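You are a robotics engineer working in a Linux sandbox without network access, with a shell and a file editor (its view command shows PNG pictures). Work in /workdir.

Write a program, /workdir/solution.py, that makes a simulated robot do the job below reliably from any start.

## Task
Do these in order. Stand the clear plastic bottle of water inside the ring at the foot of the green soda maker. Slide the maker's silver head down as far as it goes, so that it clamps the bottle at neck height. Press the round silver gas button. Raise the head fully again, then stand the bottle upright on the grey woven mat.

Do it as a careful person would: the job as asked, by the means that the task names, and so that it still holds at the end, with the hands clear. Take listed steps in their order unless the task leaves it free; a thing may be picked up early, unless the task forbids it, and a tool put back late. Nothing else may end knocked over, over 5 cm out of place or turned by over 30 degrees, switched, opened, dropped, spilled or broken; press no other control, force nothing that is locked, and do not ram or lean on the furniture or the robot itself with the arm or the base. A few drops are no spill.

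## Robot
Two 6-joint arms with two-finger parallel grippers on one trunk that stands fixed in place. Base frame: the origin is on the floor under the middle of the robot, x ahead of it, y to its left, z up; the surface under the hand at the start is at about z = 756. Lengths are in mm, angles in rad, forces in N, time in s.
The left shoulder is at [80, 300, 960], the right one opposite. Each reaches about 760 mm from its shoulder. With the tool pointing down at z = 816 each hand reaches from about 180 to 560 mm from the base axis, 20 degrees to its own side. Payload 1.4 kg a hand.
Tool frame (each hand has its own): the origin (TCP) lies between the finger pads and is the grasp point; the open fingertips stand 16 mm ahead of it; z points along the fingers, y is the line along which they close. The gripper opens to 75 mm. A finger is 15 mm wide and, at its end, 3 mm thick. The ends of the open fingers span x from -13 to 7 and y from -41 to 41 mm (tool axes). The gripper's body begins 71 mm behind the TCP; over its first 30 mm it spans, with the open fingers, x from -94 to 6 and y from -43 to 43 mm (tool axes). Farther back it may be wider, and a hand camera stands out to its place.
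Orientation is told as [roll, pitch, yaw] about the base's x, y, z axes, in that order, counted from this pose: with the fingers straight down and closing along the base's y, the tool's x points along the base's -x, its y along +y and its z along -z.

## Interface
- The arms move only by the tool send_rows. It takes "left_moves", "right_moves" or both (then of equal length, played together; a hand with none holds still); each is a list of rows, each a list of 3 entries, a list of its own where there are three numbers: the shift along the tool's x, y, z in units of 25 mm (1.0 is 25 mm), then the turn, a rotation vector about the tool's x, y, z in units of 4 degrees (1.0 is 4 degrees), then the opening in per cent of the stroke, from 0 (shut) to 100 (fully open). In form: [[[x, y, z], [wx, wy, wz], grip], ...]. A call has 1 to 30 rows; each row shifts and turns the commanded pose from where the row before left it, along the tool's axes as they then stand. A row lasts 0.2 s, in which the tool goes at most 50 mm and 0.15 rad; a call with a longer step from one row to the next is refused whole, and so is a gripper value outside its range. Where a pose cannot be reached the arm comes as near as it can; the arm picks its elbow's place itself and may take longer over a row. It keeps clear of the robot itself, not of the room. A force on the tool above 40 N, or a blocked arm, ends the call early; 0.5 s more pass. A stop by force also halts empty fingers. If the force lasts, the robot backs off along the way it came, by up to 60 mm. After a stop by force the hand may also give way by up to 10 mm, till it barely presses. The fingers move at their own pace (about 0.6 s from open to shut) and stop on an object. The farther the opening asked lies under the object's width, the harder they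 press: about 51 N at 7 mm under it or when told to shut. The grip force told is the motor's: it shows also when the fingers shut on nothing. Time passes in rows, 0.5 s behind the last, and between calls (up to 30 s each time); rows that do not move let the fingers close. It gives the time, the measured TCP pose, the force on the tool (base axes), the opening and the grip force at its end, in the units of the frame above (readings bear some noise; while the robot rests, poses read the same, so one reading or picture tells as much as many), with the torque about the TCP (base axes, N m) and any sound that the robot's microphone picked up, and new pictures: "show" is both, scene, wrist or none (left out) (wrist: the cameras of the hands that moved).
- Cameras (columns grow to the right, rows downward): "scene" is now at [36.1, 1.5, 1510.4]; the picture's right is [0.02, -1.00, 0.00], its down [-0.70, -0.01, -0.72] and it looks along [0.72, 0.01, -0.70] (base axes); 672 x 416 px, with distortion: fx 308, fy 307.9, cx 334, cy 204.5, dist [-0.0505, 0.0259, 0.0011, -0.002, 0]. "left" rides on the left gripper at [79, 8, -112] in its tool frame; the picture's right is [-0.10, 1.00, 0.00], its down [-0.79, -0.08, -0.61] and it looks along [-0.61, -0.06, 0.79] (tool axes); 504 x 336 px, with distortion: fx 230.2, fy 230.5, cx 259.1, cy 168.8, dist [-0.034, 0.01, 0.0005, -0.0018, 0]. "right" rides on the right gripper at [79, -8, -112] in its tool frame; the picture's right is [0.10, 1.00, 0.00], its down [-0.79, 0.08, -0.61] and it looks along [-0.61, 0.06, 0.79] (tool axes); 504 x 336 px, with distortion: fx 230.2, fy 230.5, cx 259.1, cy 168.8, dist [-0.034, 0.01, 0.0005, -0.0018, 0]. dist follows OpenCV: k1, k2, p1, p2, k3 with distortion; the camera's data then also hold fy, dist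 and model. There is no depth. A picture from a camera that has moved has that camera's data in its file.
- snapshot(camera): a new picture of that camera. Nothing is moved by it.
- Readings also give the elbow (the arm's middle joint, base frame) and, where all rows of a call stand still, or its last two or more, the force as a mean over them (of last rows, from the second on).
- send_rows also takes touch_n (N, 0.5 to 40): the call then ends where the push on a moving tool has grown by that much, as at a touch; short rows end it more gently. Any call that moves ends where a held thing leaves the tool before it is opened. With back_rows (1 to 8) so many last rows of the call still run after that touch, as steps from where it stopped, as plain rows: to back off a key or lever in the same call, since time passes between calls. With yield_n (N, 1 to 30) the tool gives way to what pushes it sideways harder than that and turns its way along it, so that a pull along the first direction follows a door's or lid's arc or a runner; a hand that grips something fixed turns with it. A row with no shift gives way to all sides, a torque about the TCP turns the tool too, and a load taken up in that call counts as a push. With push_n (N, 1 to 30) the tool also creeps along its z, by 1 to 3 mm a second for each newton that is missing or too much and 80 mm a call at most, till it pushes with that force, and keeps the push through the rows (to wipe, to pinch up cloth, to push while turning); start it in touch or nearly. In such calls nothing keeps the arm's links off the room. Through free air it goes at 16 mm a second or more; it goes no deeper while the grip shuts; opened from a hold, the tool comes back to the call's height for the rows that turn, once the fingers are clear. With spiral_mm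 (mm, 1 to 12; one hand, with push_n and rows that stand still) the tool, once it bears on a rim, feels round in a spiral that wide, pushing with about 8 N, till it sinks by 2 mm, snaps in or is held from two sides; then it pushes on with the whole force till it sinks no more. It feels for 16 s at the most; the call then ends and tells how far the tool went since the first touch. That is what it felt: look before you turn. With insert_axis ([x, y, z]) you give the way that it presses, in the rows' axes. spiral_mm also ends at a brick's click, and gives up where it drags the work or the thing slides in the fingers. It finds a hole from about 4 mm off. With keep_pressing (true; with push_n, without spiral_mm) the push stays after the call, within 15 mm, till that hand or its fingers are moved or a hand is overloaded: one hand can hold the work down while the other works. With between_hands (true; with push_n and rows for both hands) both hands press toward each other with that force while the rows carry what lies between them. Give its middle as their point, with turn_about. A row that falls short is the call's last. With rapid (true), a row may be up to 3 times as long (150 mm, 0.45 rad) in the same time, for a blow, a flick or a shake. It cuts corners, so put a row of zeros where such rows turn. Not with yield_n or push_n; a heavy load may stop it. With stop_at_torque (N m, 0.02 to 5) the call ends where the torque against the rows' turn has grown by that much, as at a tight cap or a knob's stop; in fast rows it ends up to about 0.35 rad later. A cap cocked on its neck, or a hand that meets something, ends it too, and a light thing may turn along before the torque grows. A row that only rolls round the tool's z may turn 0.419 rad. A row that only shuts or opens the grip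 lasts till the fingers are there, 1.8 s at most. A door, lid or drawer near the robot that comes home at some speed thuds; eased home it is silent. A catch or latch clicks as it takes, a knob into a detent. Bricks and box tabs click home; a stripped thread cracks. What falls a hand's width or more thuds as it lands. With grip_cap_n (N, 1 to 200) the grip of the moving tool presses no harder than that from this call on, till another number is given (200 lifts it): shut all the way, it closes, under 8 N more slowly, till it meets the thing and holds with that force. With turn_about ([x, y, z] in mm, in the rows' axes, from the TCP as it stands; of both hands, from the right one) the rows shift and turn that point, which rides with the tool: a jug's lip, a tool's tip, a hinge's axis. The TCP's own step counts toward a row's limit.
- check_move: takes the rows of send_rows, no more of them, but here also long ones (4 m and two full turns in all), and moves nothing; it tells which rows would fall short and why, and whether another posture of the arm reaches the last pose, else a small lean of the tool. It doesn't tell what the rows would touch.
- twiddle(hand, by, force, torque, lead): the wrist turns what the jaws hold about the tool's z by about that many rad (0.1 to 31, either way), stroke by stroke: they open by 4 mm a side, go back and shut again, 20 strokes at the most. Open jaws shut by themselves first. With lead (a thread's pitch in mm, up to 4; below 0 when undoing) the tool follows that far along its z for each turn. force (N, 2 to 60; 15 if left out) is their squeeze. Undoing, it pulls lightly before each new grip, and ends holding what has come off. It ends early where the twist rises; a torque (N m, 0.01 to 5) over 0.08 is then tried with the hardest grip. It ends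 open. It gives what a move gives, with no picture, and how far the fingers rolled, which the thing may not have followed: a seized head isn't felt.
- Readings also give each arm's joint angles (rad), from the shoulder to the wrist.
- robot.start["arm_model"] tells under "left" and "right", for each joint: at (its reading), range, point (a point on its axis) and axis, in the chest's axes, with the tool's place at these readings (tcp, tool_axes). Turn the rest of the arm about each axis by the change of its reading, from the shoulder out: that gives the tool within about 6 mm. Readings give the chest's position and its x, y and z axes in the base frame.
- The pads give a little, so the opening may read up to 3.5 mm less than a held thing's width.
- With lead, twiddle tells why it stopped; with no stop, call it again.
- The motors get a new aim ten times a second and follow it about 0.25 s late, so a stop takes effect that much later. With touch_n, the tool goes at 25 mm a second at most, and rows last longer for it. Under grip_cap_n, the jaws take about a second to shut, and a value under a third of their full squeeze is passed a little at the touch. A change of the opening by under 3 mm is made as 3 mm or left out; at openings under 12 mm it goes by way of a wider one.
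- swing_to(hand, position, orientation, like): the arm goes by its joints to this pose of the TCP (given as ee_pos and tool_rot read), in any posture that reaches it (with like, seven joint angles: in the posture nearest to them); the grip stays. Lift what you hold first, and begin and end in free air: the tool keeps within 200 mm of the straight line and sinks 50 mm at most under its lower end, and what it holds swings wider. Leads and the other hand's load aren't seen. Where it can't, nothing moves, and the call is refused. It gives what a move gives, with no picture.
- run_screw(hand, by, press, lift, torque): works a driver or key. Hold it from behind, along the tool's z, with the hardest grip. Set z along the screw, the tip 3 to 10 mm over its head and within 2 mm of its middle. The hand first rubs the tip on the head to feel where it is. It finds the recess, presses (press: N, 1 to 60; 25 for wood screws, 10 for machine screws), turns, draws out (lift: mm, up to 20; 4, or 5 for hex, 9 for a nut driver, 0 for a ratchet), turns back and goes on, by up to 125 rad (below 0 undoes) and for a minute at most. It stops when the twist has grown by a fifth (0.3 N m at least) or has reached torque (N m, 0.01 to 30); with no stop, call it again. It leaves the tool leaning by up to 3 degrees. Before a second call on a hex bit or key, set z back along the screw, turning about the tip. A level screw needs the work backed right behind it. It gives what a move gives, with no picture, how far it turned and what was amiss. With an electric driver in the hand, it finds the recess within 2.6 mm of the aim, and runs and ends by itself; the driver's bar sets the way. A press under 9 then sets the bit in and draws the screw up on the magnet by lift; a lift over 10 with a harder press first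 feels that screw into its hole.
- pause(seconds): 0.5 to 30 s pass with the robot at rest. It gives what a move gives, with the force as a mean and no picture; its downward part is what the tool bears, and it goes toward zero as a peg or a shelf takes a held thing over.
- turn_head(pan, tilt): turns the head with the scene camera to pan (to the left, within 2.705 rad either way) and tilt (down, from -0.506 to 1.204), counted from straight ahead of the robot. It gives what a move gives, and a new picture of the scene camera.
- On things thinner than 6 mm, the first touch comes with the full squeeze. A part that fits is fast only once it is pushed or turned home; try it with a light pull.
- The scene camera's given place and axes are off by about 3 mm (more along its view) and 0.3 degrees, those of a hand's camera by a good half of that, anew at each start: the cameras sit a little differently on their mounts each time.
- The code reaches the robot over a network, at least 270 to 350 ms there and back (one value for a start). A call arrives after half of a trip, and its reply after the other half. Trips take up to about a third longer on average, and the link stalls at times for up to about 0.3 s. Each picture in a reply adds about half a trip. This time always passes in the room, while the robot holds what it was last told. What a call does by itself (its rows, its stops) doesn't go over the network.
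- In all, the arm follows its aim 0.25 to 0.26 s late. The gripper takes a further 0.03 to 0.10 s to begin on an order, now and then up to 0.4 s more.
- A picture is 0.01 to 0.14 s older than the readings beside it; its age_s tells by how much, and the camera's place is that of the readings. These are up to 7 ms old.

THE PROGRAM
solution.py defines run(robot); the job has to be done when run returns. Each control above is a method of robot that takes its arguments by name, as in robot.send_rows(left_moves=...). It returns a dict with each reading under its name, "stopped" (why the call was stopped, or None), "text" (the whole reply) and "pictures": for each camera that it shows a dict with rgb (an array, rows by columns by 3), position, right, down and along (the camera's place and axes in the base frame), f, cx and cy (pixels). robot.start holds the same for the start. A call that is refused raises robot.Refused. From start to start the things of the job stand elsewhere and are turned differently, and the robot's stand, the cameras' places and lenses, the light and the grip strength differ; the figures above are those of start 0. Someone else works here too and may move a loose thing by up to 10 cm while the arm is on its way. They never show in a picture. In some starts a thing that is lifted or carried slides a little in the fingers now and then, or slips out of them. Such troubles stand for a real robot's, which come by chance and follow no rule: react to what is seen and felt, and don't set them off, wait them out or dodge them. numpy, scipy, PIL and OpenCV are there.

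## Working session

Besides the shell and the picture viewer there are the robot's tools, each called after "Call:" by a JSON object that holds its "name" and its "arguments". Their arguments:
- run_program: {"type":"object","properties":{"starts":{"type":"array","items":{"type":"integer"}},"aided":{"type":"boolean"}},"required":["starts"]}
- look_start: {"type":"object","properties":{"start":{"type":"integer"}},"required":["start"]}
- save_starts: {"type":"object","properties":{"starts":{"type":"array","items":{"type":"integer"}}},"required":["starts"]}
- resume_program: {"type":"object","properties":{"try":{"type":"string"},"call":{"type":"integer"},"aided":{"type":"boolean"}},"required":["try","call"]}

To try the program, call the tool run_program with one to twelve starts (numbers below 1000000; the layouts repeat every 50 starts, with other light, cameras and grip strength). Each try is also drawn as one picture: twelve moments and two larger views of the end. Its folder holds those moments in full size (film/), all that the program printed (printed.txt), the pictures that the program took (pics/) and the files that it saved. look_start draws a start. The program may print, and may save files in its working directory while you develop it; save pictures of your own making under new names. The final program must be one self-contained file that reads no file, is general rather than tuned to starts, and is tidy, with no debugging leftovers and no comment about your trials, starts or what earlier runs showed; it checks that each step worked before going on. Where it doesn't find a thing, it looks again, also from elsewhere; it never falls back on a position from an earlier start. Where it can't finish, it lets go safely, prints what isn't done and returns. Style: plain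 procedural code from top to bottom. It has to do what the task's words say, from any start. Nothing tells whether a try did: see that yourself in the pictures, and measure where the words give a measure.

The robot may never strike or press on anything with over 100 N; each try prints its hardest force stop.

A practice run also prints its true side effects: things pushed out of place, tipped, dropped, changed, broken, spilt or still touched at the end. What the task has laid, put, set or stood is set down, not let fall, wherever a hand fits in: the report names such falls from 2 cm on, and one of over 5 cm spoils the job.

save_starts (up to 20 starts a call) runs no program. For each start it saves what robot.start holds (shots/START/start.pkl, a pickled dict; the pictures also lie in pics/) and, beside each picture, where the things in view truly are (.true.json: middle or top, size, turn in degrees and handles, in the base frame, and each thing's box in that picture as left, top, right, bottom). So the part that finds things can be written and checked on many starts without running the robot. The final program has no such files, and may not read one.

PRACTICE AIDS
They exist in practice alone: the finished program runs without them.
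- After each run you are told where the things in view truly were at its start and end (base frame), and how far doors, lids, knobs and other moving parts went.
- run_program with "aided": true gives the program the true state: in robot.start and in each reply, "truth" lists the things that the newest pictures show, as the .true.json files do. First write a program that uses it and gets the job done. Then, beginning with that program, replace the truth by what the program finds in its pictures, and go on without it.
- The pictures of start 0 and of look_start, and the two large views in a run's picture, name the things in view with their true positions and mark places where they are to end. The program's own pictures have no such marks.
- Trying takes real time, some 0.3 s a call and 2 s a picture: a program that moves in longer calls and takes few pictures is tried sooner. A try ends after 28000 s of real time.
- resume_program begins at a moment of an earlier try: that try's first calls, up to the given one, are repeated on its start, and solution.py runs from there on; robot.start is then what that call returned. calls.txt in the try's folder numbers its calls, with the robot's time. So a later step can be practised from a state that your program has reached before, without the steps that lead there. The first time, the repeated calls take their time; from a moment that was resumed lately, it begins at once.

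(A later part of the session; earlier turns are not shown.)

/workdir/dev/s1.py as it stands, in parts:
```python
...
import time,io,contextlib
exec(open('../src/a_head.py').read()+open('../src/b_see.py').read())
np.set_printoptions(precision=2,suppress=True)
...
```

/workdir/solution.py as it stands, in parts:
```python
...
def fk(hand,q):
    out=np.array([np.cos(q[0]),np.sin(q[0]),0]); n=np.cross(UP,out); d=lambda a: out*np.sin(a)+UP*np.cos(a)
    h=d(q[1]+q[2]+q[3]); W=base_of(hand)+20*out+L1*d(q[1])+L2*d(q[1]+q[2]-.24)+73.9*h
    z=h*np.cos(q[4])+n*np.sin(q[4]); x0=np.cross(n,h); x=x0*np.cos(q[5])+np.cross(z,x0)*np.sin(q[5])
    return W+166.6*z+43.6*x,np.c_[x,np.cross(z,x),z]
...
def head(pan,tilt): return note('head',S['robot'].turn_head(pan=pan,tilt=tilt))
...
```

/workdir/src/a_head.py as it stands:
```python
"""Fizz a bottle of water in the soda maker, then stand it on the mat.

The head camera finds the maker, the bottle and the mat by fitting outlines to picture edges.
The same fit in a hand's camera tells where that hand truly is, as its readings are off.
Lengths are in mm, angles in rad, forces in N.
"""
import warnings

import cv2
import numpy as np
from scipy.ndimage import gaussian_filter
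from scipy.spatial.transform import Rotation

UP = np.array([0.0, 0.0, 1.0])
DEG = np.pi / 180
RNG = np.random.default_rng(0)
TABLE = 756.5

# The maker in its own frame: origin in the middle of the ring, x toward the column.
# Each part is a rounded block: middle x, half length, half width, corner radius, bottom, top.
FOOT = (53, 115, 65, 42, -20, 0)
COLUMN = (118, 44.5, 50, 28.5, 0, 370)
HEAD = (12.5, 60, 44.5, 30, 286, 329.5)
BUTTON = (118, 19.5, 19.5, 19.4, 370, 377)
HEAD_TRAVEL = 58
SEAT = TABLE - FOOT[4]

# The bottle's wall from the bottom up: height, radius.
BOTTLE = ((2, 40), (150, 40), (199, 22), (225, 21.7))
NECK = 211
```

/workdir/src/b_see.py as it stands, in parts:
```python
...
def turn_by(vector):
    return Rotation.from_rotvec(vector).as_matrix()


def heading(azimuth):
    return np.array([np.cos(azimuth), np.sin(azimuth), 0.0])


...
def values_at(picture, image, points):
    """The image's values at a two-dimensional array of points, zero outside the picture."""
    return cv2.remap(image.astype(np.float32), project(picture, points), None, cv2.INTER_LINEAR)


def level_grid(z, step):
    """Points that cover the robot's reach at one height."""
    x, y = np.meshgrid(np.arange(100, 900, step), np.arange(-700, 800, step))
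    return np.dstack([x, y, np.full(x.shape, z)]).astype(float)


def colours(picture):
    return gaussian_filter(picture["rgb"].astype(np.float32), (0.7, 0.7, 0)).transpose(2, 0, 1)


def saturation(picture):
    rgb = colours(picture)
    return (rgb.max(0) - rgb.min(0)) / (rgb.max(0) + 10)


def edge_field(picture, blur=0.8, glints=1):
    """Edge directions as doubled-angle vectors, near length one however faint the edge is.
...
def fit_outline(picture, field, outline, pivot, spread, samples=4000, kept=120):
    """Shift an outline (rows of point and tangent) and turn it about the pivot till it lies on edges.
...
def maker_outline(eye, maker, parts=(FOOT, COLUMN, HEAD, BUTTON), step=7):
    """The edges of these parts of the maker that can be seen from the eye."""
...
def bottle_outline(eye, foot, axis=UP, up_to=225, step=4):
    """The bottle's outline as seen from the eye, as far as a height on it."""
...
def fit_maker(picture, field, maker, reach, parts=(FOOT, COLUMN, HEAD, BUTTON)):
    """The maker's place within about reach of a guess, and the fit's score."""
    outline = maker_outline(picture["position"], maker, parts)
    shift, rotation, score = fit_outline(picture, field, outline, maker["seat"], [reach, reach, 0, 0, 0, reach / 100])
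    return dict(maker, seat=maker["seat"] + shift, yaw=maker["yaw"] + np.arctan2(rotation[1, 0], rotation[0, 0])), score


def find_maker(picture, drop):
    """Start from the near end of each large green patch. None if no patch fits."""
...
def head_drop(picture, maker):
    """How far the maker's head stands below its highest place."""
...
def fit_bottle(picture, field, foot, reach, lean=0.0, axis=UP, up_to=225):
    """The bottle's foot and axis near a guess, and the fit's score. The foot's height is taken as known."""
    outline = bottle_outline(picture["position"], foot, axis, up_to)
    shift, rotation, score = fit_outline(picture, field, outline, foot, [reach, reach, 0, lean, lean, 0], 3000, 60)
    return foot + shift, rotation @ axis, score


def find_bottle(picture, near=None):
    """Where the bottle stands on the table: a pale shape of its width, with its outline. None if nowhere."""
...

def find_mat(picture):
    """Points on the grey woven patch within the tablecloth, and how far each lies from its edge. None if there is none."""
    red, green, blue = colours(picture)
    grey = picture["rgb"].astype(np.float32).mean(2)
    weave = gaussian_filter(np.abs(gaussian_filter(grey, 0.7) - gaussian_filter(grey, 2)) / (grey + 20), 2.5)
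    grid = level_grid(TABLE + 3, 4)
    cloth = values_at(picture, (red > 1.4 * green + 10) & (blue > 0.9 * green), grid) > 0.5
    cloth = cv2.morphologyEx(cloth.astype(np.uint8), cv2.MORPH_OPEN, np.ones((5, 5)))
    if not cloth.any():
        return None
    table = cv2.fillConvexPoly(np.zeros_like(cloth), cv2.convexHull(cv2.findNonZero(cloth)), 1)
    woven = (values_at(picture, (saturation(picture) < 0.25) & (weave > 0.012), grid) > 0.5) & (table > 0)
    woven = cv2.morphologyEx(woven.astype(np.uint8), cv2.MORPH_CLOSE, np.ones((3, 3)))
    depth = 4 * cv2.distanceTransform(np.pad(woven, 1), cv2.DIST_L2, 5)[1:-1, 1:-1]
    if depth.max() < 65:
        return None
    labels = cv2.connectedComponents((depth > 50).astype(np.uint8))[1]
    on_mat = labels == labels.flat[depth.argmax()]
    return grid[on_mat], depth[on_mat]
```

```bash
cd /workdir; ls runs/012_start29/pics; cat runs/012_start29/calls.txt | head -20; cat runs/012_start29/pics/*scene.json | head -30; df -h /workdir | tail -1; du -sh runs; cat dev/kin.py | head -40; python - <<'E'
import pickle
L=pickle.load(open('runs/012_start29/log.pkl','rb'))
for t in L[14][1]['truth']: print(t)
E
```

```text
000_left.json
000_left.png
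000_right.json
000_right.png
000_scene.json
000_scene.png
009_scene.json
009_scene.png
010_scene.json
010_scene.png
012_scene.json
012_scene.png
016_right.json
016_right.png
016_scene.json
016_scene.png
022_right.json
022_right.png
022_scene.json
022_scene.png
030_right.json
030_right.png
030_scene.json
030_scene.png
1 1.9 s send_rows
2 4.4 s send_rows
3 6.4 s send_rows
4 8.5 s send_rows
5 10.8 s send_rows
6 12.8 s send_rows
7 14.2 s turn_head
8 16.0 s turn_head
9 19.6 s send_rows
10 19.9 s snapshot
11 21.2 s send_rows
12 23.0 s send_rows
13 24.5 s send_rows
14 25.6 s send_rows
15 27.8 s send_rows
16 29.2 s send_rows
17 30.7 s send_rows
18 32.1 s send_rows
19 33.2 s send_rows
20 34.8 s send_rows
{"position": [32.1, -9.4, 1504.7], "right": [-0.1184, -0.993, 0.0], "down": [-0.7393, 0.0882, -0.6676], "along": [0.6629, -0.0791, -0.7446], "f": 274.9, "cx": 334.0, "cy": 204.5, "fy": 274.9, "dist": [-0.0505, 0.0259, 0.0011, -0.002, 0], "model": "radial", "age_s": 0.022}{"position": [29.5, 0.0, 1500.1], "right": [0.0007, -1.0, 0.0], "down": [-0.7831, -0.0006, -0.622], "along": [0.622, 0.0005, -0.7831], "f": 274.9, "cx": 334.0, "cy": 204.5, "fy": 274.9, "dist": [-0.0505, 0.0259, 0.0011, -0.002, 0], "model": "radial", "age_s": 0.052}{"position": [21.7, -26.6, 1496.4], "right": [-0.3649, -0.9311, 0.0], "down": [-0.7572, 0.2967, -0.5819], "along": [0.5418, -0.2123, -0.8132], "f": 274.9, "cx": 334.0, "cy": 204.5, "fy": 274.9, "dist": [-0.0505, 0.0259, 0.0011, -0.002, 0], "model": "radial", "age_s": 0.03}{"position": [21.7, -26.6, 1496.4], "right": [-0.365, -0.931, 0.0], "down": [-0.7571, 0.2968, -0.5819], "along": [0.5418, -0.2124, -0.8132], "f": 274.9, "cx": 334.0, "cy": 204.5, "fy": 274.9, "dist": [-0.0505, 0.0259, 0.0011, -0.002, 0], "model": "radial", "age_s": 0.028}{"position":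 [21.7, -26.6, 1496.4], "right": [-0.365, -0.931, 0.0], "down": [-0.7571, 0.2968, -0.5819], "along": [0.5418, -0.2124, -0.8132], "f": 274.9, "cx": 334.0, "cy": 204.5, "fy": 274.9, "dist": [-0.0505, 0.0259, 0.0011, -0.002, 0], "model": "radial", "age_s": 0.03}{"position": [21.6, -26.6, 1496.4], "right": [-0.365, -0.931, 0.0], "down": [-0.7571, 0.2968, -0.582], "along": [0.5418, -0.2124, -0.8132], "f": 274.9, "cx": 334.0, "cy": 204.5, "fy": 274.9, "dist": [-0.0505, 0.0259, 0.0011, -0.002, 0], "model": "radial", "age_s": 0.041}{"position": [21.7, -26.6, 1496.4], "right": [-0.365, -0.931, 0.0], "down": [-0.7571, 0.2968, -0.5819], "along": [0.5418, -0.2124, -0.8132], "f": 274.9, "cx": 334.0, "cy": 204.5, "fy": 274.9, "dist": [-0.0505, 0.0259, 0.0011, -0.002, 0], "model": "radial", "age_s": 0.03}/dev/vda        252G  2.1G   80G   3% /
471M	runs
import numpy as np, cv2, pickle
from scipy.spatial.transform import Rotation as Rot
UP=np.array([0,0,1.])
DOWN=np.diag([-1.,1,-1])
def pose_of(r,h): return np.array(r[h+'_ee_pos'],float), Rot.from_euler('xyz',r[h+'_tool_rot']).as_matrix()@DOWN
def euler_of(R):
    import warnings
    with warnings.catch_warnings():
        warnings.simplefilter('ignore')
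        return Rot.from_matrix(R@DOWN).as_euler('xyz').tolist()
def aim(az,dip=0.,roll=0.):
    """fingers along azimuth az, dipped below the horizon by dip, rolled about themselves"""
    return Rot.from_euler('z',az).as_matrix()@Rot.from_euler('y',dip-np.pi/2).as_matrix()@DOWN@Rot.from_euler('z',roll).as_matrix()
def fk(m,q,chest=np.array([0,0,960.])):
    R=np.eye(3);t=np.zeros(3);pts=[]
    for a,p,d in zip(m['axis'],m['point'],np.array(q)-m['at']):
        a=np.array(a);p=np.array(p);pts.append(R@p+t+chest)
        Q=Rot.from_rotvec(a*d).as_matrix()
        t=t+R@(p-Q@p);R=R@Q
    return R@np.array(m['tcp'])+t+chest,R@np.array(m['tool_axes']).T,pts
def ik(hand,p,R):
    """returns q (right-arm sign convention), margin, points"""
    base=np.array([60,300. if hand=='left' else -300.,960])
    x,y,z=R.T
    W=p-166.6*z-43.6*x
    d=W-base; a=np.arctan2(d[1],d[0]); rad=np.array([np.cos(a),np.sin(a),0]); n=np.cross(UP,rad)
    h=z-n*(z@n); h/=np.linalg.norm(h)
    yaw=np.arcsin(np.clip(z@n,-1,1))
    ax5=np.cross(h,n)
    roll=np.arctan2(np.cross(-ax5,x)@z,-ax5@x)
    J4=W-73.9*h
    r=(J4-base)@rad-20; zz=J4[2]-960; D=np.hypot(r,zz)
    L1,L2=264.,252.3
    if D>L1+L2: return None,-(D-L1-L2)/100-.01,None
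    j2=np.arctan2(r,zz)-np.arccos(np.clip((L1**2+D*D-L2**2)/(2*L1*D),-1,1))
    j3=np.pi-np.arccos(np.clip((L1**2+L2**2-D*D)/(2*L1*L2),-1,1))+0.240
    j4=np.arctan2(h@rad,h[2])-j2-j3; j4=(j4+np.pi)%(2*np.pi)-np.pi
    q=np.array([a,j2,j3,j4,yaw,roll])
    lo=np.array([-2.58,-1.536,0.24,-1.536,-1.536,-2.06]);hi=np.array([2.58,2.059,3.054,1.536,1.536,2.06])
    E=base+rad*(20+L1*np.sin(j2))+UP*L1*np.cos(j2)
{'name': 'soda bottle', 'centre': [431.0, -144.0, 869.0], 'size': [80.0, 79.0, 225.0], 'yaw': -60.0, 'tilt': 0, 'foot_top_z': [757.0, 982.0]}
{'name': 'soda maker bottle seat', 'top': [562.0, -120.0, 777.0], 'size': [80.0, 80.0], 'yaw': -90.0}
{'name': 'soda maker head', 'centre': [575.0, -120.0, 1084.0], 'handles': [[535.0, -120.0, 1084.0]], 'moves': 'slides', 'axis': [0.0, 0.0, -1.0], 'now': 0.8, 'shut_open': [0.0, 58.0]}
{'name': 'soda maker gas button', 'centre': [680.0, -120.0, 1151.0], 'handles': [[680.0, -120.0, 1154.0]], 'moves': 'slides', 'axis': [0.0, 0.0, -1.0], 'now': -0.0, 'shut_open': [0.0, 3.0]}
{'name': 'woven table mat', 'centre': [555.0, 210.0, 758.0], 'corners': [[401.0, -23.0, 758.0], [732.0, -9.0, 759.0], [715.0, 452.0, 758.0], [384.0, 438.0, 760.0]], 'top_z': 761.0, 'own_corners': [[715.0, 452.0, 758.0], [384.0, 438.0, 760.0], [401.0, -23.0, 758.0], [732.0, -9.0, 759.0]], 'lies_open': 1.0}
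{'name': 'soda maker', 'centre': [615.0, -120.0, 952.0], 'size': [130.0, 230.0, 390.0], 'yaw': -90.0, 'tilt': 0, 'foot_top_z': [757.0, 1147.0]}
```

```bash
cd /workdir/src; python - <<'E'
s=open('a_head.py').read()
s+='''GRIP_AHEAD = 5
BOTTLE_WEIGHT = 6.2

# The arm's six driven joints: their range, and their stiffness in N mm per rad.
LOWEST = np.array([-2.58, -1.53, 0.45, -1.53, -1.53, -2.06])
HIGHEST = np.array([2.58, 2.05, 3.05, 1.53, 1.53, 2.06])
STIFFNESS = np.array([80e3, 80e3, 80e3, 11e3, 11e3, 11e3])
SHOULDER_OUT, UPPER_ARM, FOREARM, ELBOW_BEND, WRIST = 20, 264, 252.3, 0.24, 73.9
WRIST_TO_TCP = np.array([43.6, 0, 166.6])
FINGERS_DOWN = np.diag([-1.0, 1.0, -1.0])
FOLDED = [-0.35, 1.6, 0.3, 0, 0]
SAFE_HEIGHT = 1115
'''
open('a_head.py','w').write(s)
s=open('b_see.py').read()
i=s.index('def find_mat')
s=s[:i]+'''def woven(picture):
    """Where the picture shows grey weave."""
    grey = picture["rgb"].astype(np.float32).mean(2)
    weave = gaussian_filter(np.abs(gaussian_filter(grey, 0.7) - gaussian_filter(grey, 2)) / (grey + 20), 2.5)
    return (saturation(picture) < 0.25) & (weave > 0.012)


def find_mat(picture):
    """Points on the woven patch within the tablecloth, and how far each lies from its edge. None if there is none."""
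    red, green, blue = colours(picture)
    grid = level_grid(TABLE + 3, 4)
    cloth = values_at(picture, (red > 1.4 * green + 10) & (blue > 0.9 * green), grid) > 0.5
    cloth = cv2.morphologyEx(cloth.astype(np.uint8), cv2.MORPH_OPEN, np.ones((5, 5)))
    if not cloth.any():
        return None
    table = cv2.fillConvexPoly(np.zeros_like(cloth), cv2.convexHull(cv2.findNonZero(cloth)), 1)
    mask = (values_at(picture, woven(picture), grid) > 0.5) & (table > 0)
    mask = cv2.morphologyEx(mask.astype(np.uint8), cv2.MORPH_CLOSE, np.ones((3, 3)))
    depth = 4 * cv2.distanceTransform(np.pad(mask, 1), cv2.DIST_L2, 5)[1:-1, 1:-1]
    if depth.max() < 65:
        return None
    labels = cv2.connectedComponents((depth > 55).astype(np.uint8))[1]
    on_mat = labels == labels.flat[depth.argmax()]
    return grid[on_mat], depth[on_mat]
'''
open('b_see.py','w').write(s)
E
cat > c_arm.py <<'E'


# ---------------------------------------------------------------- the arm's geometry

def aim(azimuth, dip=0.0, roll=0.0):
    """The tool's axes with the fingers along an azimuth, dipped below the level and rolled."""
    return turn_by(UP * azimuth) @ turn_by([0, dip - np.pi / 2, 0]) @ FINGERS_DOWN @ turn_by(UP * roll)


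def turn_between(first, second):
    return Rotation.from_matrix(first.T @ second).as_rotvec()


def pose_at(arm, joints):
    out = heading(joints[0])
    side = np.cross(UP, out)
    upper, fore, link = (out * np.sin(a) + UP * np.cos(a) for a in np.cumsum(joints[1:4]) - [0, ELBOW_BEND, 0])
    z = link * np.cos(joints[4]) + side * np.sin(joints[4])
    x = turn_by(z * joints[5]) @ np.cross(side, link)
    rotation = np.c_[x, np.cross(z, x), z]
    wrist = arm["shoulder"] + SHOULDER_OUT * out + UPPER_ARM * upper + FOREARM * fore + WRIST * link
    return wrist + rotation @ WRIST_TO_TCP, rotation


def joints_for(arm, position, rotation):
    x, _, z = rotation.T
    wrist = position - rotation @ WRIST_TO_TCP - arm["shoulder"]
    swing = np.arctan2(wrist[1], wrist[0])
    out = heading(swing)
    side = np.cross(UP, out)
    link = z - side * (z @ side)
    link /= np.linalg.norm(link)
    ahead, above = (wrist - WRIST * link) @ out - SHOULDER_OUT, (wrist - WRIST * link)[2]
    bend = np.arccos(np.clip((ahead ** 2 + above ** 2 - UPPER_ARM ** 2 - FOREARM ** 2) / (2 * UPPER_ARM * FOREARM), -1, 1))
    lean = np.arctan2(ahead, above) - np.arctan2(FOREARM * np.sin(bend), UPPER_ARM + FOREARM * np.cos(bend))
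    pitch = (np.arctan2(link @ out, link[2]) - lean - bend - ELBOW_BEND + np.pi) % (2 * np.pi) - np.pi
    unrolled = np.cross(side, link)
    roll = np.arctan2(np.cross(unrolled, x) @ z, unrolled @ x)
    return np.array([swing, lean, bend + ELBOW_BEND, pitch, np.arcsin(np.clip(z @ side, -1, 1)), roll])


def per_newton(arm, joints):
    """What the soft joints must be told on top, for the tool to push upward with one newton."""
    heights = np.array([pose_at(arm, joints + step)[0][2] for step in 1e-4 * np.eye(6)])
    return (heights - pose_at(arm, joints)[0][2]) / 1e-4 / STIFFNESS


def read_pose(arm):
    reply, hand = arm["reply"], arm["hand"]
    return np.array(reply[hand + "_ee_pos"]), Rotation.from_euler("xyz", reply[hand + "_tool_rot"]).as_matrix() @ FINGERS_DOWN


def corrected(arm, pose):
    """Where the tool truly is when the motors read this pose."""
    return pose[0] + arm["shift"], arm["turn"] @ pose[1]


def joints_to_reach(arm, position, rotation):
    return joints_for(arm, position - arm["shift"], arm["turn"].T @ rotation)


def strain(arm, position, rotation, load=0.0):
    """Zero for a pose well within the joints' range, growing toward its ends and beyond."""
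    joints = joints_to_reach(arm, position, rotation)
    both = np.array([joints, joints + load * per_newton(arm, joints)]) if load else joints
    missed = np.linalg.norm(corrected(arm, pose_at(arm, joints))[0] - position)
    return 30 * max(0, 0.15 - np.minimum(both - LOWEST, HIGHEST - both).min()) + missed / 10


# ---------------------------------------------------------------- moving

def new_arm(robot, hand, side):
    arm = dict(robot=robot, hand=hand, side=side, reply=robot.start, grip=100, load=0.0, trim=np.zeros(6),
               shoulder=np.array(robot.start["chest position"]) + [60, -300 * side, 0],
               shift=np.zeros(3), turn=np.eye(3), sighted=False, parked=False, hold=None)
    arm["want"] = arm["sent"] = joints_for(arm, *read_pose(arm))
    return arm


def swing(arm, joints):
    """Go to these joint angles outright, so that the robot's command and the one kept here agree."""
    position, rotation = pose_at(arm, joints)
    with warnings.catch_warnings():
        warnings.simplefilter("ignore")
        angles = Rotation.from_matrix(rotation @ FINGERS_DOWN).as_euler("xyz")
    arm["reply"] = arm["robot"].swing_to(hand=arm["hand"], position=position.tolist(), orientation=angles.tolist())
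    arm.update(want=joints, sent=joints, load=0.0, trim=np.zeros(6))


def rows_between(arm, first, last):
    for count in range(1, 200):
        poses = [pose_at(arm, joints) for joints in np.linspace(first, last, count + 1)]
        steps = [((b[0] - a[0]) @ a[1], turn_between(a[1], b[1])) for a, b in zip(poses, poses[1:])]
        if all(np.linalg.norm(shift) < 48 and np.linalg.norm(turn) < 0.145 for shift, turn in steps):
            break
    return [[(shift / 25).tolist(), (turn / (4 * DEG)).tolist(), arm["grip"]] for shift, turn in steps]


def play(arm, path, show="none"):
    """Command a list of joint angles, a row each. Raises RuntimeError if the robot stops."""
    path = np.clip([arm["sent"], *path], LOWEST, HIGHEST)
    rows = [row for first, last in zip(path, path[1:]) for row in rows_between(arm, first, last)]
    arm.update(sent=path[-1], parked=False)
    for k in range(0, len(rows), 30):
        arm["reply"] = arm["robot"].send_rows(**{arm["hand"] + "_moves": rows[k:k + 30]}, show=show)
        note("play", arm)  #DBG
        if arm["reply"]["stopped"]:
            arm["want"] = arm["sent"] = joints_for(arm, *read_pose(arm))
            arm.update(load=0.0, trim=np.zeros(6))
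            raise RuntimeError(arm["reply"]["stopped"])
    return arm["reply"]


def follow(arm, poses, load=None, trim=None):
    """Lead the tool through true poses while the load it is to bear and the joints' trim change evenly.
    Where the wrist can't bend up far enough, the fingers dip."""
    load = arm["load"] if load is None else load
    trim = arm["trim"] if trim is None else trim
    path = []
    for share, (position, rotation) in zip(np.linspace(0, 1, len(poses) + 1)[1:], poses):
        across = np.cross(UP, rotation[:, 2])
        for dip in np.arange(0, 30) * DEG:
            want = joints_to_reach(arm, position, turn_by(across * dip) @ rotation)
            told = (want + per_newton(arm, want) * (arm["load"] + (load - arm["load"]) * share)
                    + arm["trim"] + (trim - arm["trim"]) * share)
            if told[3] > LOWEST[3]:
                break
        path.append(told)
    arm.update(want=want, load=load, trim=trim)
    play(arm, path)


def wanted_pose(arm):
    return corrected(arm, pose_at(arm, arm["want"]))


def move(arm, position, rotation=None, load=None, step=30):
    """Go straight to a true pose. The trim fits one place only, so it fades on a long way."""
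    start, start_rotation = wanted_pose(arm)
    turn = np.zeros(3) if rotation is None else turn_between(start_rotation, rotation)
    way = np.linalg.norm(position - start)
    change = 0 if load is None else abs(load - arm["load"])
    count = int(max(way / step, np.linalg.norm(turn) / 0.12, change / 1.2)) + 2
    poses = [(start + (position - start) * s, start_rotation @ turn_by(turn * s)) for s in np.linspace(0, 1, count + 1)[1:]]
    follow(arm, poses, load, arm["trim"] * (way < 45 and change == 0))


def settle(arm, within=1.5):
    """Trim out what friction and load keep the joints short of their aim."""
    for _ in range(3):
        (position, rotation), (goal, goal_rotation) = read_pose(arm), pose_at(arm, arm["want"])
        if np.linalg.norm(position - goal) < within and np.linalg.norm(turn_between(rotation, goal_rotation)) < within * 0.7 * DEG:
            return
        trim = np.clip(arm["trim"] + 0.8 * (arm["want"] - joints_for(arm, position, rotation)), -0.04, 0.04)
        follow(arm, [wanted_pose(arm)] * 2, trim=trim)


def set_grip(arm, grip):
    arm["grip"] = grip
    return play(arm, [arm["sent"]] * 3)[arm["hand"] + "_width"]


def push(arm, direction, travel):
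    """Push straight up (1) or down (-1) from about touching, a little harder each time, till a click
    or till the tool has gone the travel and goes no farther. Tells whether it clicked."""
    position, rotation = wanted_pose(arm)
    start = height = position[2]
    force, clicked = 7, False
    while force < 39 and not clicked:
        want = joints_to_reach(arm, np.r_[position[:2], height], rotation)
        ramp = np.linspace(2.5, force, int(force / 3) + 2)
        loads = direction * np.r_[ramp[1:], [force] * 4, ramp[-2::-1]]
        arm.update(want=want, load=loads[-1])
        clicked = "heard: click" in play(arm, want + arm["trim"] + np.outer(loads, per_newton(arm, want)))["text"]
        height, before = corrected(arm, read_pose(arm))[0][2], height
        note("push", arm, force=force, gone=direction * (height - start), clicked=clicked)  #DBG
        if direction * (height - start) > travel + 45:
            break
        if direction * (height - before) < 5:
            if direction * (height - start) > travel:
                break
            force += 3
    move(arm, np.r_[position[:2], height - direction * 15], load=0.0)
    return clicked


def park(arm):
    """Fold the arm high up and turn it to its own side, out of the picture."""
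    if arm["parked"]:
        return
    if read_pose(arm)[0][2] < 1050:
        play(arm, [arm["sent"] - [0, 0.7, 0, 0, 0, 0]])
    play(arm, [np.r_[arm["sent"][0], FOLDED]])
    swing(arm, np.r_[-0.8 * arm["side"], FOLDED])
    arm["parked"] = True


def travel(arms, arm, position, rotation):
    """Bring a hand to a pose by way of the safe height, with the other one parked."""
    for other in arms:
        if other is not arm:
            park(other)
    above = np.r_[position[:2], max(position[2], SAFE_HEIGHT)]
    if arm["parked"]:
        arm["want"] = joints_to_reach(arm, above, rotation)
        play(arm, [np.r_[arm["want"][0], FOLDED], arm["want"]])
    else:
        here = wanted_pose(arm)[0]
        move(arm, np.r_[here[:2], max(here[2], above[2])])
        move(arm, above, rotation)


def back_off(arm, distance):
    position, rotation = wanted_pose(arm)
    move(arm, position - distance * heading(np.arctan2(rotation[1, 2], rotation[0, 2])), load=0.0, step=15)
E
cat > d_job.py <<'E'


# ---------------------------------------------------------------- keeping track of things and hands

def on_maker(maker, x, y, z):
    return maker["seat"] + turn_by(UP * maker["yaw"]) @ [x, y, z]


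def from_foot(maker, point):
    """The level way from the core of the maker's foot to a point."""
    x, y, _ = (point - maker["seat"]) @ turn_by(UP * maker["yaw"])
    middle, length, width, radius = FOOT[:4]
    core = on_maker(maker, np.clip(x, middle - length + radius, middle + length - radius), np.clip(y, radius - width, width - radius), 0)
    return (point - core) * [1, 1, 0]


def standing_at(maker, point):
    """The point on the maker's foot or on the table under a point."""
    return np.r_[point[:2], SEAT if np.linalg.norm(from_foot(maker, point)) < FOOT[3] else TABLE]


def scene(robot):
    return robot.snapshot(camera="scene")["pictures"]["scene"]


def look_toward(robot, point):
    return robot.turn_head(pan=float(np.arctan2(point[1], point[0])), tilt=0.95)["pictures"]["scene"]


def look_round(robot, find):
    """Turn the head about till find returns something for its picture."""
    for pan, tilt in ((0, 0.9), (0.6, 0.9), (-0.6, 0.9), (0.3, 0.7), (-0.3, 0.7), (0.3, 1.1), (-0.3, 1.1)):
        found = find(robot.turn_head(pan=pan, tilt=tilt)["pictures"]["scene"])
        if found is not None:
            return found
    return None


def track_maker(picture, world):
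    """Bring the maker's place and its head's drop up to date."""
    drop = head_drop(picture, world["maker"]) - world["drop bias"]
    known = dict(world["maker"], drop=np.clip(drop, 0, HEAD_TRAVEL))
    maker, score = fit_maker(picture, edge_field(picture), known, 5)
    maker = maker if score > 0.3 else find_maker(picture, known["drop"])
    note("maker", None, maker=maker, score=score, drop=drop)  #DBG
    if maker is None:
        raise RuntimeError("the soda maker is not in sight")
    world["maker"] = maker
    return maker


def track_bottle(picture, world):
    """Bring the standing bottle's place up to date."""
    field, maker = edge_field(picture), world["maker"]
    foot, _, score = fit_bottle(picture, field, standing_at(maker, world["bottle"]), 10)
    foot = foot if score > 0.36 else find_bottle(picture)
    note("bottle", None, foot=foot, score=score)  #DBG
    if foot is None:
        raise RuntimeError("the bottle is not in sight")
    if standing_at(maker, foot)[2] != foot[2]:
        foot = fit_bottle(picture, field, standing_at(maker, foot), 12)[0]
    world["bottle"] = foot
    return foot


def hand_view(arm, picture):
    """The hand's picture with its camera put where it is held to truly be."""
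    position = read_pose(arm)[0]
    axes = {name: arm["turn"] @ picture[name] for name in ("right", "down", "along")}
    return dict(picture, **axes, position=position + arm["shift"] + arm["turn"] @ (picture["position"] - position))


def sight(arm, maker=None, foot=None):
    """Correct the hand's true place from how its camera sees the maker, the standing bottle or both."""
    picture = play(arm, [arm["sent"]], "wrist")["pictures"][arm["hand"]]
    before = dict(shift=arm["shift"], turn=arm["turn"])
    spread = np.array([7, 7, 7, 0.03, 0.03, 0.03 if maker else 0])
    passes = [(2.0, 2.4, 50000)] * (not arm["sighted"]) + [(1.0, 1.0, 15000), (0.8, 0.35, 3000)]
    for blur, scale, samples in passes:
        view = hand_view(arm, picture)
        outlines = [maker_outline(view["position"], maker, step=4)] if maker else []
        outlines += [bottle_outline(view["position"], foot, step=3)] if foot is not None else []
        pivot = corrected(arm, read_pose(arm))[0]
        shift, rotation, score = fit_outline(view, edge_field(picture, blur, 9), np.vstack(outlines), pivot, spread * scale, samples)
        arm.update(shift=arm["shift"] - shift @ rotation, turn=rotation.T @ arm["turn"])
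    note("sight", arm, score=score, maker=maker, foot=foot)  #DBG
    if score < (0.24 if maker else 0.17):
        arm.update(before)
        return False
    arm["sighted"] = True
    return True


def home_in(arm, position, rotation, within, maker=None, foot=None):
    """Go to a pose and check by the hand's camera till the hand is truly there."""
    for _ in range(4):
        move(arm, position, rotation, step=20)
        settle(arm)
        if sight(arm, maker, foot) and np.linalg.norm(corrected(arm, read_pose(arm))[0] - position) < within:
            return
    raise RuntimeError("the hand's camera can't confirm where the hand is")


def crowding(maker, point, azimuth):
    """Zero where a level hand at the point is well clear of the maker's head and column."""
    x, y, _ = ((point - np.outer(np.arange(0, 300, 30), heading(azimuth)) - maker["seat"]) @ turn_by(UP * maker["yaw"])).T
    return max(0, 125 - np.hypot(x - np.clip(x, 0, COLUMN[0]), y).min()) / 10


def best_approach(arm, maker, point, dip, back, load=0.0, roll=0.0, leeway=25, beside=False):
    """The cost, azimuth and dip of the easiest way to a point from a stand-off behind it.
    The hand best comes in slantwise from its own side of the maker."""
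    options = []
    for off in np.arange(-leeway, leeway + 1, 5):
        azimuth = maker["yaw"] + arm["side"] * (45 + off) * DEG
        for extra in range(0, 21, 2):
            rotation = aim(azimuth, dip + extra * DEG, roll * arm["side"])
            reach = strain(arm, point, rotation, load) + strain(arm, point - back * heading(azimuth), rotation)
            cost = abs(off) / 25 + extra / 5 + reach + (crowding(maker, point, azimuth) if beside else 0)
            options.append((cost, azimuth, dip + extra * DEG))
            if reach < 0.01:
                break
    return min(options)


def best_arm(arms, maker, point, dip, back, **needs):
    """The arm for a point, with its azimuth and dip. One that is already at work is preferred."""
    plans = [(best_approach(arm, maker, point, dip, back, **needs), arm) for arm in arms]
    (cost, azimuth, dip), arm = min(plans, key=lambda plan: plan[0][0] + 2 * plan[1]["parked"])
    note("plan", arm, cost=cost, azimuth=azimuth / DEG, dip=dip / DEG)  #DBG
    if cost > 14:
        raise RuntimeError("out of both arms' reach")
    return arm, azimuth, dip


def face_maker(arms, arm, maker):
    """Bring the hand before the maker's head and sight it there."""
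    point = on_maker(maker, 0, 0, HEAD[5] + 15)
    _, azimuth, dip = best_approach(arm, maker, point, 10 * DEG, 130)
    position, rotation = point - 130 * heading(azimuth), aim(azimuth, dip)
    travel(arms, arm, position, rotation)
    home_in(arm, position, rotation, 8, maker)


# ---------------------------------------------------------------- handling the bottle

def holds_bottle(arm):
    return arm["hold"] is not None and 36 < arm["reply"][arm["hand"] + "_width"] < 50


def held_bottle(arm):
    """The held bottle's foot and axis, from the hand's place and how it sits in the fingers."""
    position, rotation = corrected(arm, read_pose(arm))
    return position + rotation @ arm["hold"]["foot"], rotation @ aim(0, arm["hold"]["dip"])[2]


def holding_pose(arm, foot, azimuth, lean=0.0):
    """The hand's pose that puts the held bottle's foot at a point, its neck leaning back toward the hand."""
    rotation = aim(azimuth, arm["hold"]["dip"] - lean)
    return foot - rotation @ arm["hold"]["foot"], rotation


def take_bottle(robot, arms, arm, world, azimuth, dip):
    """Close the fingers on the neck of the standing bottle."""
    maker, foot = world["maker"], world["bottle"]
    in_maker = foot[2] == SEAT
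    rotation = aim(azimuth, dip)
    neck = foot + UP * NECK - GRIP_AHEAD * heading(azimuth)
    stand_off = neck - (110 if in_maker else 70) * heading(azimuth)
    travel(arms, arm, stand_off, rotation)
    set_grip(arm, 100)
    for position, within in ((stand_off, 10), (neck - 22 * heading(azimuth), 6)):
        if np.linalg.norm(track_bottle(scene(robot), world) - foot) > 10:
            raise RuntimeError("the bottle has been moved")
        home_in(arm, position, rotation, within, maker if in_maker else None, foot)
    move(arm, neck, rotation, step=8)
    settle(arm)
    arm["hold"] = dict(foot=(foot - neck) @ rotation, dip=dip)
    set_grip(arm, 0)
    note("taken", arm, shot=True)  #DBG
    if not holds_bottle(arm):
        raise RuntimeError("the fingers missed the bottle's neck")


def check_hold(arm):
    """See by the hand's camera that the bottle still sits in the fingers, and note how."""
    picture = play(arm, [arm["sent"]], "wrist")["pictures"][arm["hand"]]
    view, (foot, axis) = hand_view(arm, picture), held_bottle(arm)
    outline = bottle_outline(view["position"], foot, axis, step=3)
    shift, rotation, score = fit_outline(view, edge_field(picture, 0.8, 9), outline, foot + NECK * axis, [2, 2, 5, 0.03, 0.03, 0])
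    note("hold", arm, slid=shift, turned=turn_between(np.eye(3), rotation) / DEG, score=score)  #DBG
    if not holds_bottle(arm):
        raise RuntimeError("the bottle has left the fingers")


def carry(arm, maker, goal, azimuth):
    """Carry the bottle low over the table to a point, round the maker's foot."""
    position, rotation = wanted_pose(arm)
    start = position + rotation @ arm["hold"]["foot"]
    start_azimuth = np.arctan2(rotation[1, 2], rotation[0, 2])
    count = int(max(np.linalg.norm(goal - start) / 14, abs(azimuth - start_azimuth) / 0.06)) + 2
    poses = []
    for share in np.linspace(0, 1, count + 1)[1:]:
        foot = start + (goal - start) * share
        away = from_foot(maker, foot)
        foot = foot + away * max(0, FOOT_BERTH / np.linalg.norm(away) - 1)
        poses.append(holding_pose(arm, foot, start_azimuth + (azimuth - start_azimuth) * share))
    follow(arm, poses, trim=np.zeros(6))
    settle(arm, 3)
    check_hold(arm)


def before_ring(maker, azimuth, distance, z):
    return np.r_[(maker["seat"] - distance * heading(azimuth))[:2], z]


def lift_out(arm, maker, azimuth):
    """Take the held bottle off the maker's foot and down to the table's level beside it."""
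    for distance in (0, 45, 90, 140):
        move(arm, *holding_pose(arm, before_ring(maker, azimuth, distance, SEAT + OVER_RING), azimuth, LEAN), BOTTLE_WEIGHT, 8)
        settle(arm, 3)
    move(arm, *holding_pose(arm, before_ring(maker, azimuth, 140, TABLE + OVER_TABLE), azimuth), step=8)


def touch_down(arm, spot, azimuth, lean=0.0):
    """Lower the held bottle onto a spot and hand its weight over."""
    pose = holding_pose(arm, spot - UP * 7, azimuth, lean)
    move(arm, *pose, step=5)
    move(arm, *pose, load=0.0)


def let_go(arm, distance):
    set_grip(arm, 100)
    arm["hold"] = None
    back_off(arm, distance)


def ring_error(robot, arm, world, z=None):
    """How far the held bottle's foot is from the ring's middle. What is seen is taken into the hold."""
    picture, (foot, axis) = scene(robot), held_bottle(arm)
    field = edge_field(picture)
    maker, score = fit_maker(picture, field, world["maker"], 3)
    seen, seen_axis, bottle_score = fit_bottle(picture, field, np.r_[foot[:2], z or foot[2]], 8, 0.03, axis, 195)
    note("ring", arm, maker=maker, score=score, seen=seen, axis=seen_axis, held=(foot, axis), bscore=bottle_score)  #DBG
    if score < 0.25 or bottle_score < 0.25:
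        raise RuntimeError("the bottle or the ring is not where it should be")
    world["maker"] = maker
    arm["hold"]["foot"] = arm["hold"]["foot"] + (seen - foot) * [1, 1, 0] @ corrected(arm, read_pose(arm))[1]
    return np.linalg.norm((seen - maker["seat"])[:2])


def recover(arm, world):
    """After trouble: set down the bottle if it is still held, and draw the hand back and up."""
    if arm["parked"] or "maker" not in world:
        return
    maker, rotation = world["maker"], wanted_pose(arm)[1]
    azimuth = np.arctan2(rotation[1, 2], rotation[0, 2])
    if arm["hold"] is not None:
        world["bottle"] = held_bottle(arm)[0]
        if holds_bottle(arm):
            if np.linalg.norm(from_foot(maker, world["bottle"])) < FOOT_BERTH - 15:
                lift_out(arm, maker, azimuth)
            world["bottle"] = standing_at(maker, held_bottle(arm)[0])
            touch_down(arm, world["bottle"], azimuth)
        let_go(arm, 20)
    back_off(arm, 90)
    position = wanted_pose(arm)[0]
    move(arm, np.r_[position[:2], max(position[2], SAFE_HEIGHT)])
    park(arm)


# ---------------------------------------------------------------- the job's steps

def survey(robot, arms, world):
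    for arm in arms:
        park(arm)
    maker = look_round(robot, lambda picture: find_maker(picture, 0))
    foot = look_round(robot, find_bottle)
    if maker is None or foot is None:
        raise RuntimeError("the soda maker or the bottle is nowhere in sight")
    picture = look_toward(robot, (maker["seat"] + foot) / 2)
    world.update({"maker": maker, "bottle": foot, "drop bias": head_drop(picture, maker)})


def bottle_into_ring(robot, arms, world):
    picture = scene(robot)
    maker, foot = track_maker(picture, world), track_bottle(picture, world)
    needs = dict(load=BOTTLE_WEIGHT, leeway=45, beside=True)
    arm = best_arm(arms, maker, foot + UP * NECK, 0, 70, **needs)[0]
    face_maker(arms, arm, maker)
    foot = track_bottle(scene(robot), world)
    needs = dict(load=BOTTLE_WEIGHT) if foot[2] == SEAT else needs
    _, azimuth, dip = best_approach(arm, maker, foot + UP * NECK, 0, 70, **needs)
    take_bottle(robot, arms, arm, world, azimuth, dip)

    if foot[2] != SEAT:
        move(arm, *holding_pose(arm, foot + UP * OVER_TABLE, azimuth), BOTTLE_WEIGHT, 5)
        settle(arm, 4)
        maker = track_maker(scene(robot), world)
        azimuth = best_approach(arm, maker, maker["seat"] + UP * NECK, dip - LEAN, 140, BOTTLE_WEIGHT)[1]
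        carry(arm, maker, before_ring(maker, azimuth, 140, TABLE + OVER_TABLE), azimuth)
        for distance in (140, 95, 50):
            move(arm, *holding_pose(arm, before_ring(world["maker"], azimuth, distance, SEAT + OVER_RING), azimuth, LEAN), step=10)
            settle(arm, 3)
            ring_error(robot, arm, world)
    for _ in range(4):
        for _ in range(4):
            move(arm, *holding_pose(arm, world["maker"]["seat"] + UP * (OVER_RING - 3), azimuth, LEAN), BOTTLE_WEIGHT, 8)
            settle(arm)
            if ring_error(robot, arm, world) < 2.5:
                break
        touch_down(arm, world["maker"]["seat"], azimuth, LEAN)
        if ring_error(robot, arm, world, SEAT) < 5.5:
            break
    let_go(arm, 110)

    picture = scene(robot)
    maker = track_maker(picture, world)
    foot, axis, score = fit_bottle(picture, edge_field(picture), maker["seat"], 6, 0.04)
    note("seated", arm, foot=foot, axis=axis, score=score, maker=maker)  #DBG
    world["bottle"] = foot
    if score < 0.25 or np.linalg.norm(foot - maker["seat"]) > 8 or axis[2] < np.cos(2.6 * DEG):
        raise RuntimeError("the bottle doesn't stand within the ring")


def lower_head(robot, arms, world):
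    maker = track_maker(scene(robot), world)
    top = on_maker(maker, 10, 0, HEAD[5] - maker["drop"] + TIP_BELOW_TCP)
    arm, azimuth, dip = best_arm(arms, maker, top, 12 * DEG, 60)
    face_maker(arms, arm, maker)
    set_grip(arm, 0)
    above = np.r_[top[:2], SEAT + HEAD[5] + 40]
    travel(arms, arm, above, aim(azimuth, dip))
    settle(arm, 3)
    move(arm, top, step=10)
    push(arm, -1, HEAD_TRAVEL - maker["drop"] - 15)
    move(arm, above)
    back_off(arm, 110)
    if track_maker(scene(robot), world)["drop"] < HEAD_TRAVEL - 6:
        raise RuntimeError("the head is not all the way down")


def press_button(robot, arms, world):
    maker = track_maker(scene(robot), world)
    button = on_maker(maker, BUTTON[0], 0, BUTTON[5] + TIP_BELOW_TCP)
    arm, azimuth, dip = best_arm(arms, maker, button + UP * 15, 12 * DEG, 90, leeway=45)
    rotation = aim(azimuth, dip)
    button = button - 10 * heading(azimuth)
    stand_off = button + UP * 15 - 90 * heading(azimuth)
    travel(arms, arm, stand_off, rotation)
    set_grip(arm, 0)
    home_in(arm, stand_off, rotation, 6, maker)
    move(arm, button + UP * 20, step=15)
    settle(arm)
    move(arm, button, step=6)
    clicked = push(arm, -1, 25)
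    move(arm, button + UP * 25)
    back_off(arm, 200 if np.cos(azimuth - maker["yaw"]) < 0.9 else 120)
    if not clicked:
        raise RuntimeError("the gas button didn't click")


def raise_head(robot, arms, world):
    """The open jaws, one above the other, fork the head's side next to the bottle's neck."""
    maker = track_maker(scene(robot), world)
    middle = on_maker(maker, 0, 0, (HEAD[4] + HEAD[5]) / 2 - maker["drop"])
    arm, azimuth, dip = best_arm(arms, maker, middle + on_maker(maker, 30, 0, 0) - maker["seat"], -3 * DEG, 110, roll=np.pi / 2)
    rotation = aim(azimuth, dip, arm["side"] * np.pi / 2)
    fork = middle + 42 * heading(azimuth - arm["side"] * np.pi / 2) + 4 * heading(azimuth)
    travel(arms, arm, fork - 110 * heading(azimuth), rotation)
    set_grip(arm, 100)
    home_in(arm, fork - 110 * heading(azimuth), rotation, 10, maker)
    home_in(arm, fork - 65 * heading(azimuth), rotation, 6, maker)
    move(arm, fork, step=10)
    settle(arm, 3)
    move(arm, fork + UP * 15, step=6)
    push(arm, 1, maker["drop"] - 12)
    back_off(arm, 120)
    if track_maker(scene(robot), world)["drop"] > 5:
        raise RuntimeError("the head is not all the way up")


def spot_on_mat(arm, maker, mat, dip):
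    """The cost, place and azimuth of the best spot for this arm: well inside the mat, and clear of the trunk."""
    options = [(np.inf, None, None)]
    for spot, depth in zip(mat[0][::29], mat[1][::29]):
        neck = spot + UP * (NECK + OVER_TABLE)
        radial = np.arctan2(*(spot - arm["shoulder"])[1::-1])
        for azimuth in radial + arm["side"] * np.array([0, 15, 30]) * DEG if spot[0] > 245 else ():
            cost = (max(0, 135 - depth) / 12 + np.linalg.norm(spot - maker["seat"]) / 200 + crowding(maker, neck, azimuth)
                    + strain(arm, neck, aim(azimuth, dip), BOTTLE_WEIGHT))
            options.append((cost, spot, azimuth))
    return min(options, key=lambda option: option[0])


def bottle_onto_mat(robot, arms, world):
    picture = scene(robot)
    maker, foot = track_maker(picture, world), track_bottle(picture, world)
    needs = dict(load=BOTTLE_WEIGHT) if foot[2] == SEAT else dict(load=BOTTLE_WEIGHT, leeway=45, beside=True)
    arm, azimuth, dip = best_arm(arms, maker, foot + UP * NECK, -4 * DEG, 110, **needs)
    take_bottle(robot, arms, arm, world, azimuth, dip)
    if foot[2] == SEAT:
        lift_out(arm, maker, azimuth)
    else:
        move(arm, *holding_pose(arm, foot + UP * OVER_TABLE, azimuth), BOTTLE_WEIGHT, 5)
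    settle(arm, 3)
    check_hold(arm)

    mat = find_mat(look_toward(robot, on_maker(maker, 0, 150 * arm["side"], 0))) or look_round(robot, find_mat)
    if mat is None:
        raise RuntimeError("the mat is nowhere in sight")
    cost, spot, azimuth = spot_on_mat(arm, maker, mat, dip)
    note("spot", arm, cost=cost, spot=spot, azimuth=azimuth)  #DBG
    if cost > 14:
        raise RuntimeError("the mat is out of reach")
    carry(arm, maker, spot + UP * OVER_TABLE, azimuth)
    touch_down(arm, spot, azimuth)
    let_go(arm, 70)
    world["bottle"] = spot
    upright = sight(arm, foot=spot)
    move(arm, np.r_[wanted_pose(arm)[0][:2], SAFE_HEIGHT])
    park(arm)

    picture = look_toward(robot, spot)
    around = spot + 62 * np.array([[heading(np.arctan2(spot[1], spot[0]) + a) for a in np.linspace(1.6, 4.7, 20)]])
    note("mat", arm, upright=upright, woven=values_at(picture, woven(picture), around).mean(), fit=fit_bottle(picture, edge_field(picture), spot, 12))  #DBG
    if not upright or values_at(picture, woven(picture), around).mean() < 0.6:
        raise RuntimeError("the bottle doesn't stand on the mat")


def run(robot):
    arms = [new_arm(robot, "right", 1), new_arm(robot, "left", -1)]
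    world = {}
    steps = [(survey, "find the soda maker and the bottle"),
             (bottle_into_ring, "stand the bottle in the ring"),
             (lower_head, "slide the head down"),
             (press_button, "press the gas button"),
             (raise_head, "raise the head"),
             (bottle_onto_mat, "stand the bottle on the mat")]
    for number, (step, name) in enumerate(steps):
        for _ in range(4):
            try:
                note("step", None, name=name)  #DBG
                step(robot, arms, world)
                break
            except (RuntimeError, robot.Refused) as trouble:
                print(f"Trouble, trying to {name}: {trouble}")
                note("trouble", None, text=str(trouble))  #DBG
                for arm in arms:
                    try:
                        recover(arm, world)
                    except (RuntimeError, robot.Refused) as trouble:
                        print(f"Trouble, drawing the {arm['hand']} hand back: {trouble}")
        else:
            print("Not done:", "; ".join(name for _, name in steps[number:]))
            return
    print("Done: the water is fizzed and the bottle stands on the mat.")
E
python - <<'E'
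s=open('/workdir/src/a_head.py').read()
s=s.replace('''GRIP_AHEAD = 5
BOTTLE_WEIGHT = 6.2
''','''BOTTLE_WEIGHT = 6.2

# Handling it: the neck sits near the fingertips and leans back, so that the hand passes under the head.
GRIP_AHEAD = 5
LEAN = 3.5 * DEG
OVER_TABLE, OVER_RING = 18, 18
FOOT_BERTH = 104
TIP_BELOW_TCP = 10
''')
open('/workdir/src/a_head.py','w').write(s)
E
cat > z_dbg.py <<'E'


import pickle, copy, time, traceback
LOG = []
CALL = [0]
ROBOT = []


def note(tag, arm, shot=False, **more):
    if shot:
        ROBOT[0].snapshot(camera="scene")
    state = arm and {k: copy.deepcopy(v) for k, v in arm.items() if k not in ("robot", "reply")}
    LOG.append(("note", CALL[0], tag, state, copy.deepcopy(more)))


class Spy:
    def __init__(self, robot):
        self.r, self.start, self.Refused = robot, robot.start, robot.Refused
        self.keep("start", {}, robot.start)

    def keep(self, name, args, reply):
        slim = dict(reply, pictures={k: {a: b for a, b in v.items() if a != "rgb"} for k, v in (reply.get("pictures") or {}).items()})
        LOG.append(("call", CALL[0], name, args, slim))

    def __getattr__(self, name):
        def call(**args):
            CALL[0] += 1
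            reply = getattr(self.r, name)(**args)
            self.keep(name, args, reply)
            return reply
        return call


real_run = run


def run(robot):
    ROBOT.append(Spy(robot))
    try:
        real_run(ROBOT[0])
    finally:
        pickle.dump(LOG, open("log.pkl", "wb"))
E
cat > ../build.py <<'E'
import sys,re
src=''.join(open(f'/workdir/src/{n}.py').read() for n in ('a_head','b_see','c_arm','d_job'))
src=re.sub(r'(?m)^ *print\(.*#DBG\n','',src)
if 'final' in sys.argv: out=re.sub(r'(?m)^.*#DBG\n','',src)
else: out=src+open('/workdir/src/z_dbg.py').read()
open('/workdir/solution.py','w').write(out)
open('/workdir/dev/sol.py','w').write(re.sub(r'(?m)^.*#DBG\n','',src))
print(len(out.split('\n')),'lines')
E
cd ..; python build.py; cd dev; python - <<'E'
import sol,xlib,numpy as np,pickle,time
st=pickle.load(open('../shots/0/start.pkl','rb'))
class R: start=st
for h,s in(('right',1),('left',-1)):
    a=sol.new_arm(R,h,s); print(a['want'].round(3),a['shoulder'])
    for k in range(5):
        q=np.random.uniform([-1,-.3,.6,-1.4,-1,-2],[1,1,2.5,1,1,2]); p,Rr=sol.pose_at(a,q); p2,R2=xlib.fk(h,q)
        print(np.abs(p-p2).max().round(2),np.abs(Rr-R2).max().round(4),np.abs(sol.joints_for(a,p,Rr)-q).max().round(5))
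t=time.time(); [sol.per_newton(a,q) for _ in range(100)]; print(time.time()-t)
E
```

```text
1016 lines
[-0.   0.1  2.1  0.9 -0.  -0. ] [  60.2 -299.9  960.1]
0.2 0.0 0.0
0.2 0.0 0.0
0.2 0.0 0.0
0.2 0.0 0.0
0.2 0.0 0.0
[-0.   0.5  1.6  1.  -0.   0. ] [ 60.2 300.1 960.1]
0.2 0.0 0.0
0.2 0.0 0.0
0.2 0.0 0.0
0.2 0.0 0.0
0.2 0.0 0.0
0.06792950630187988
```

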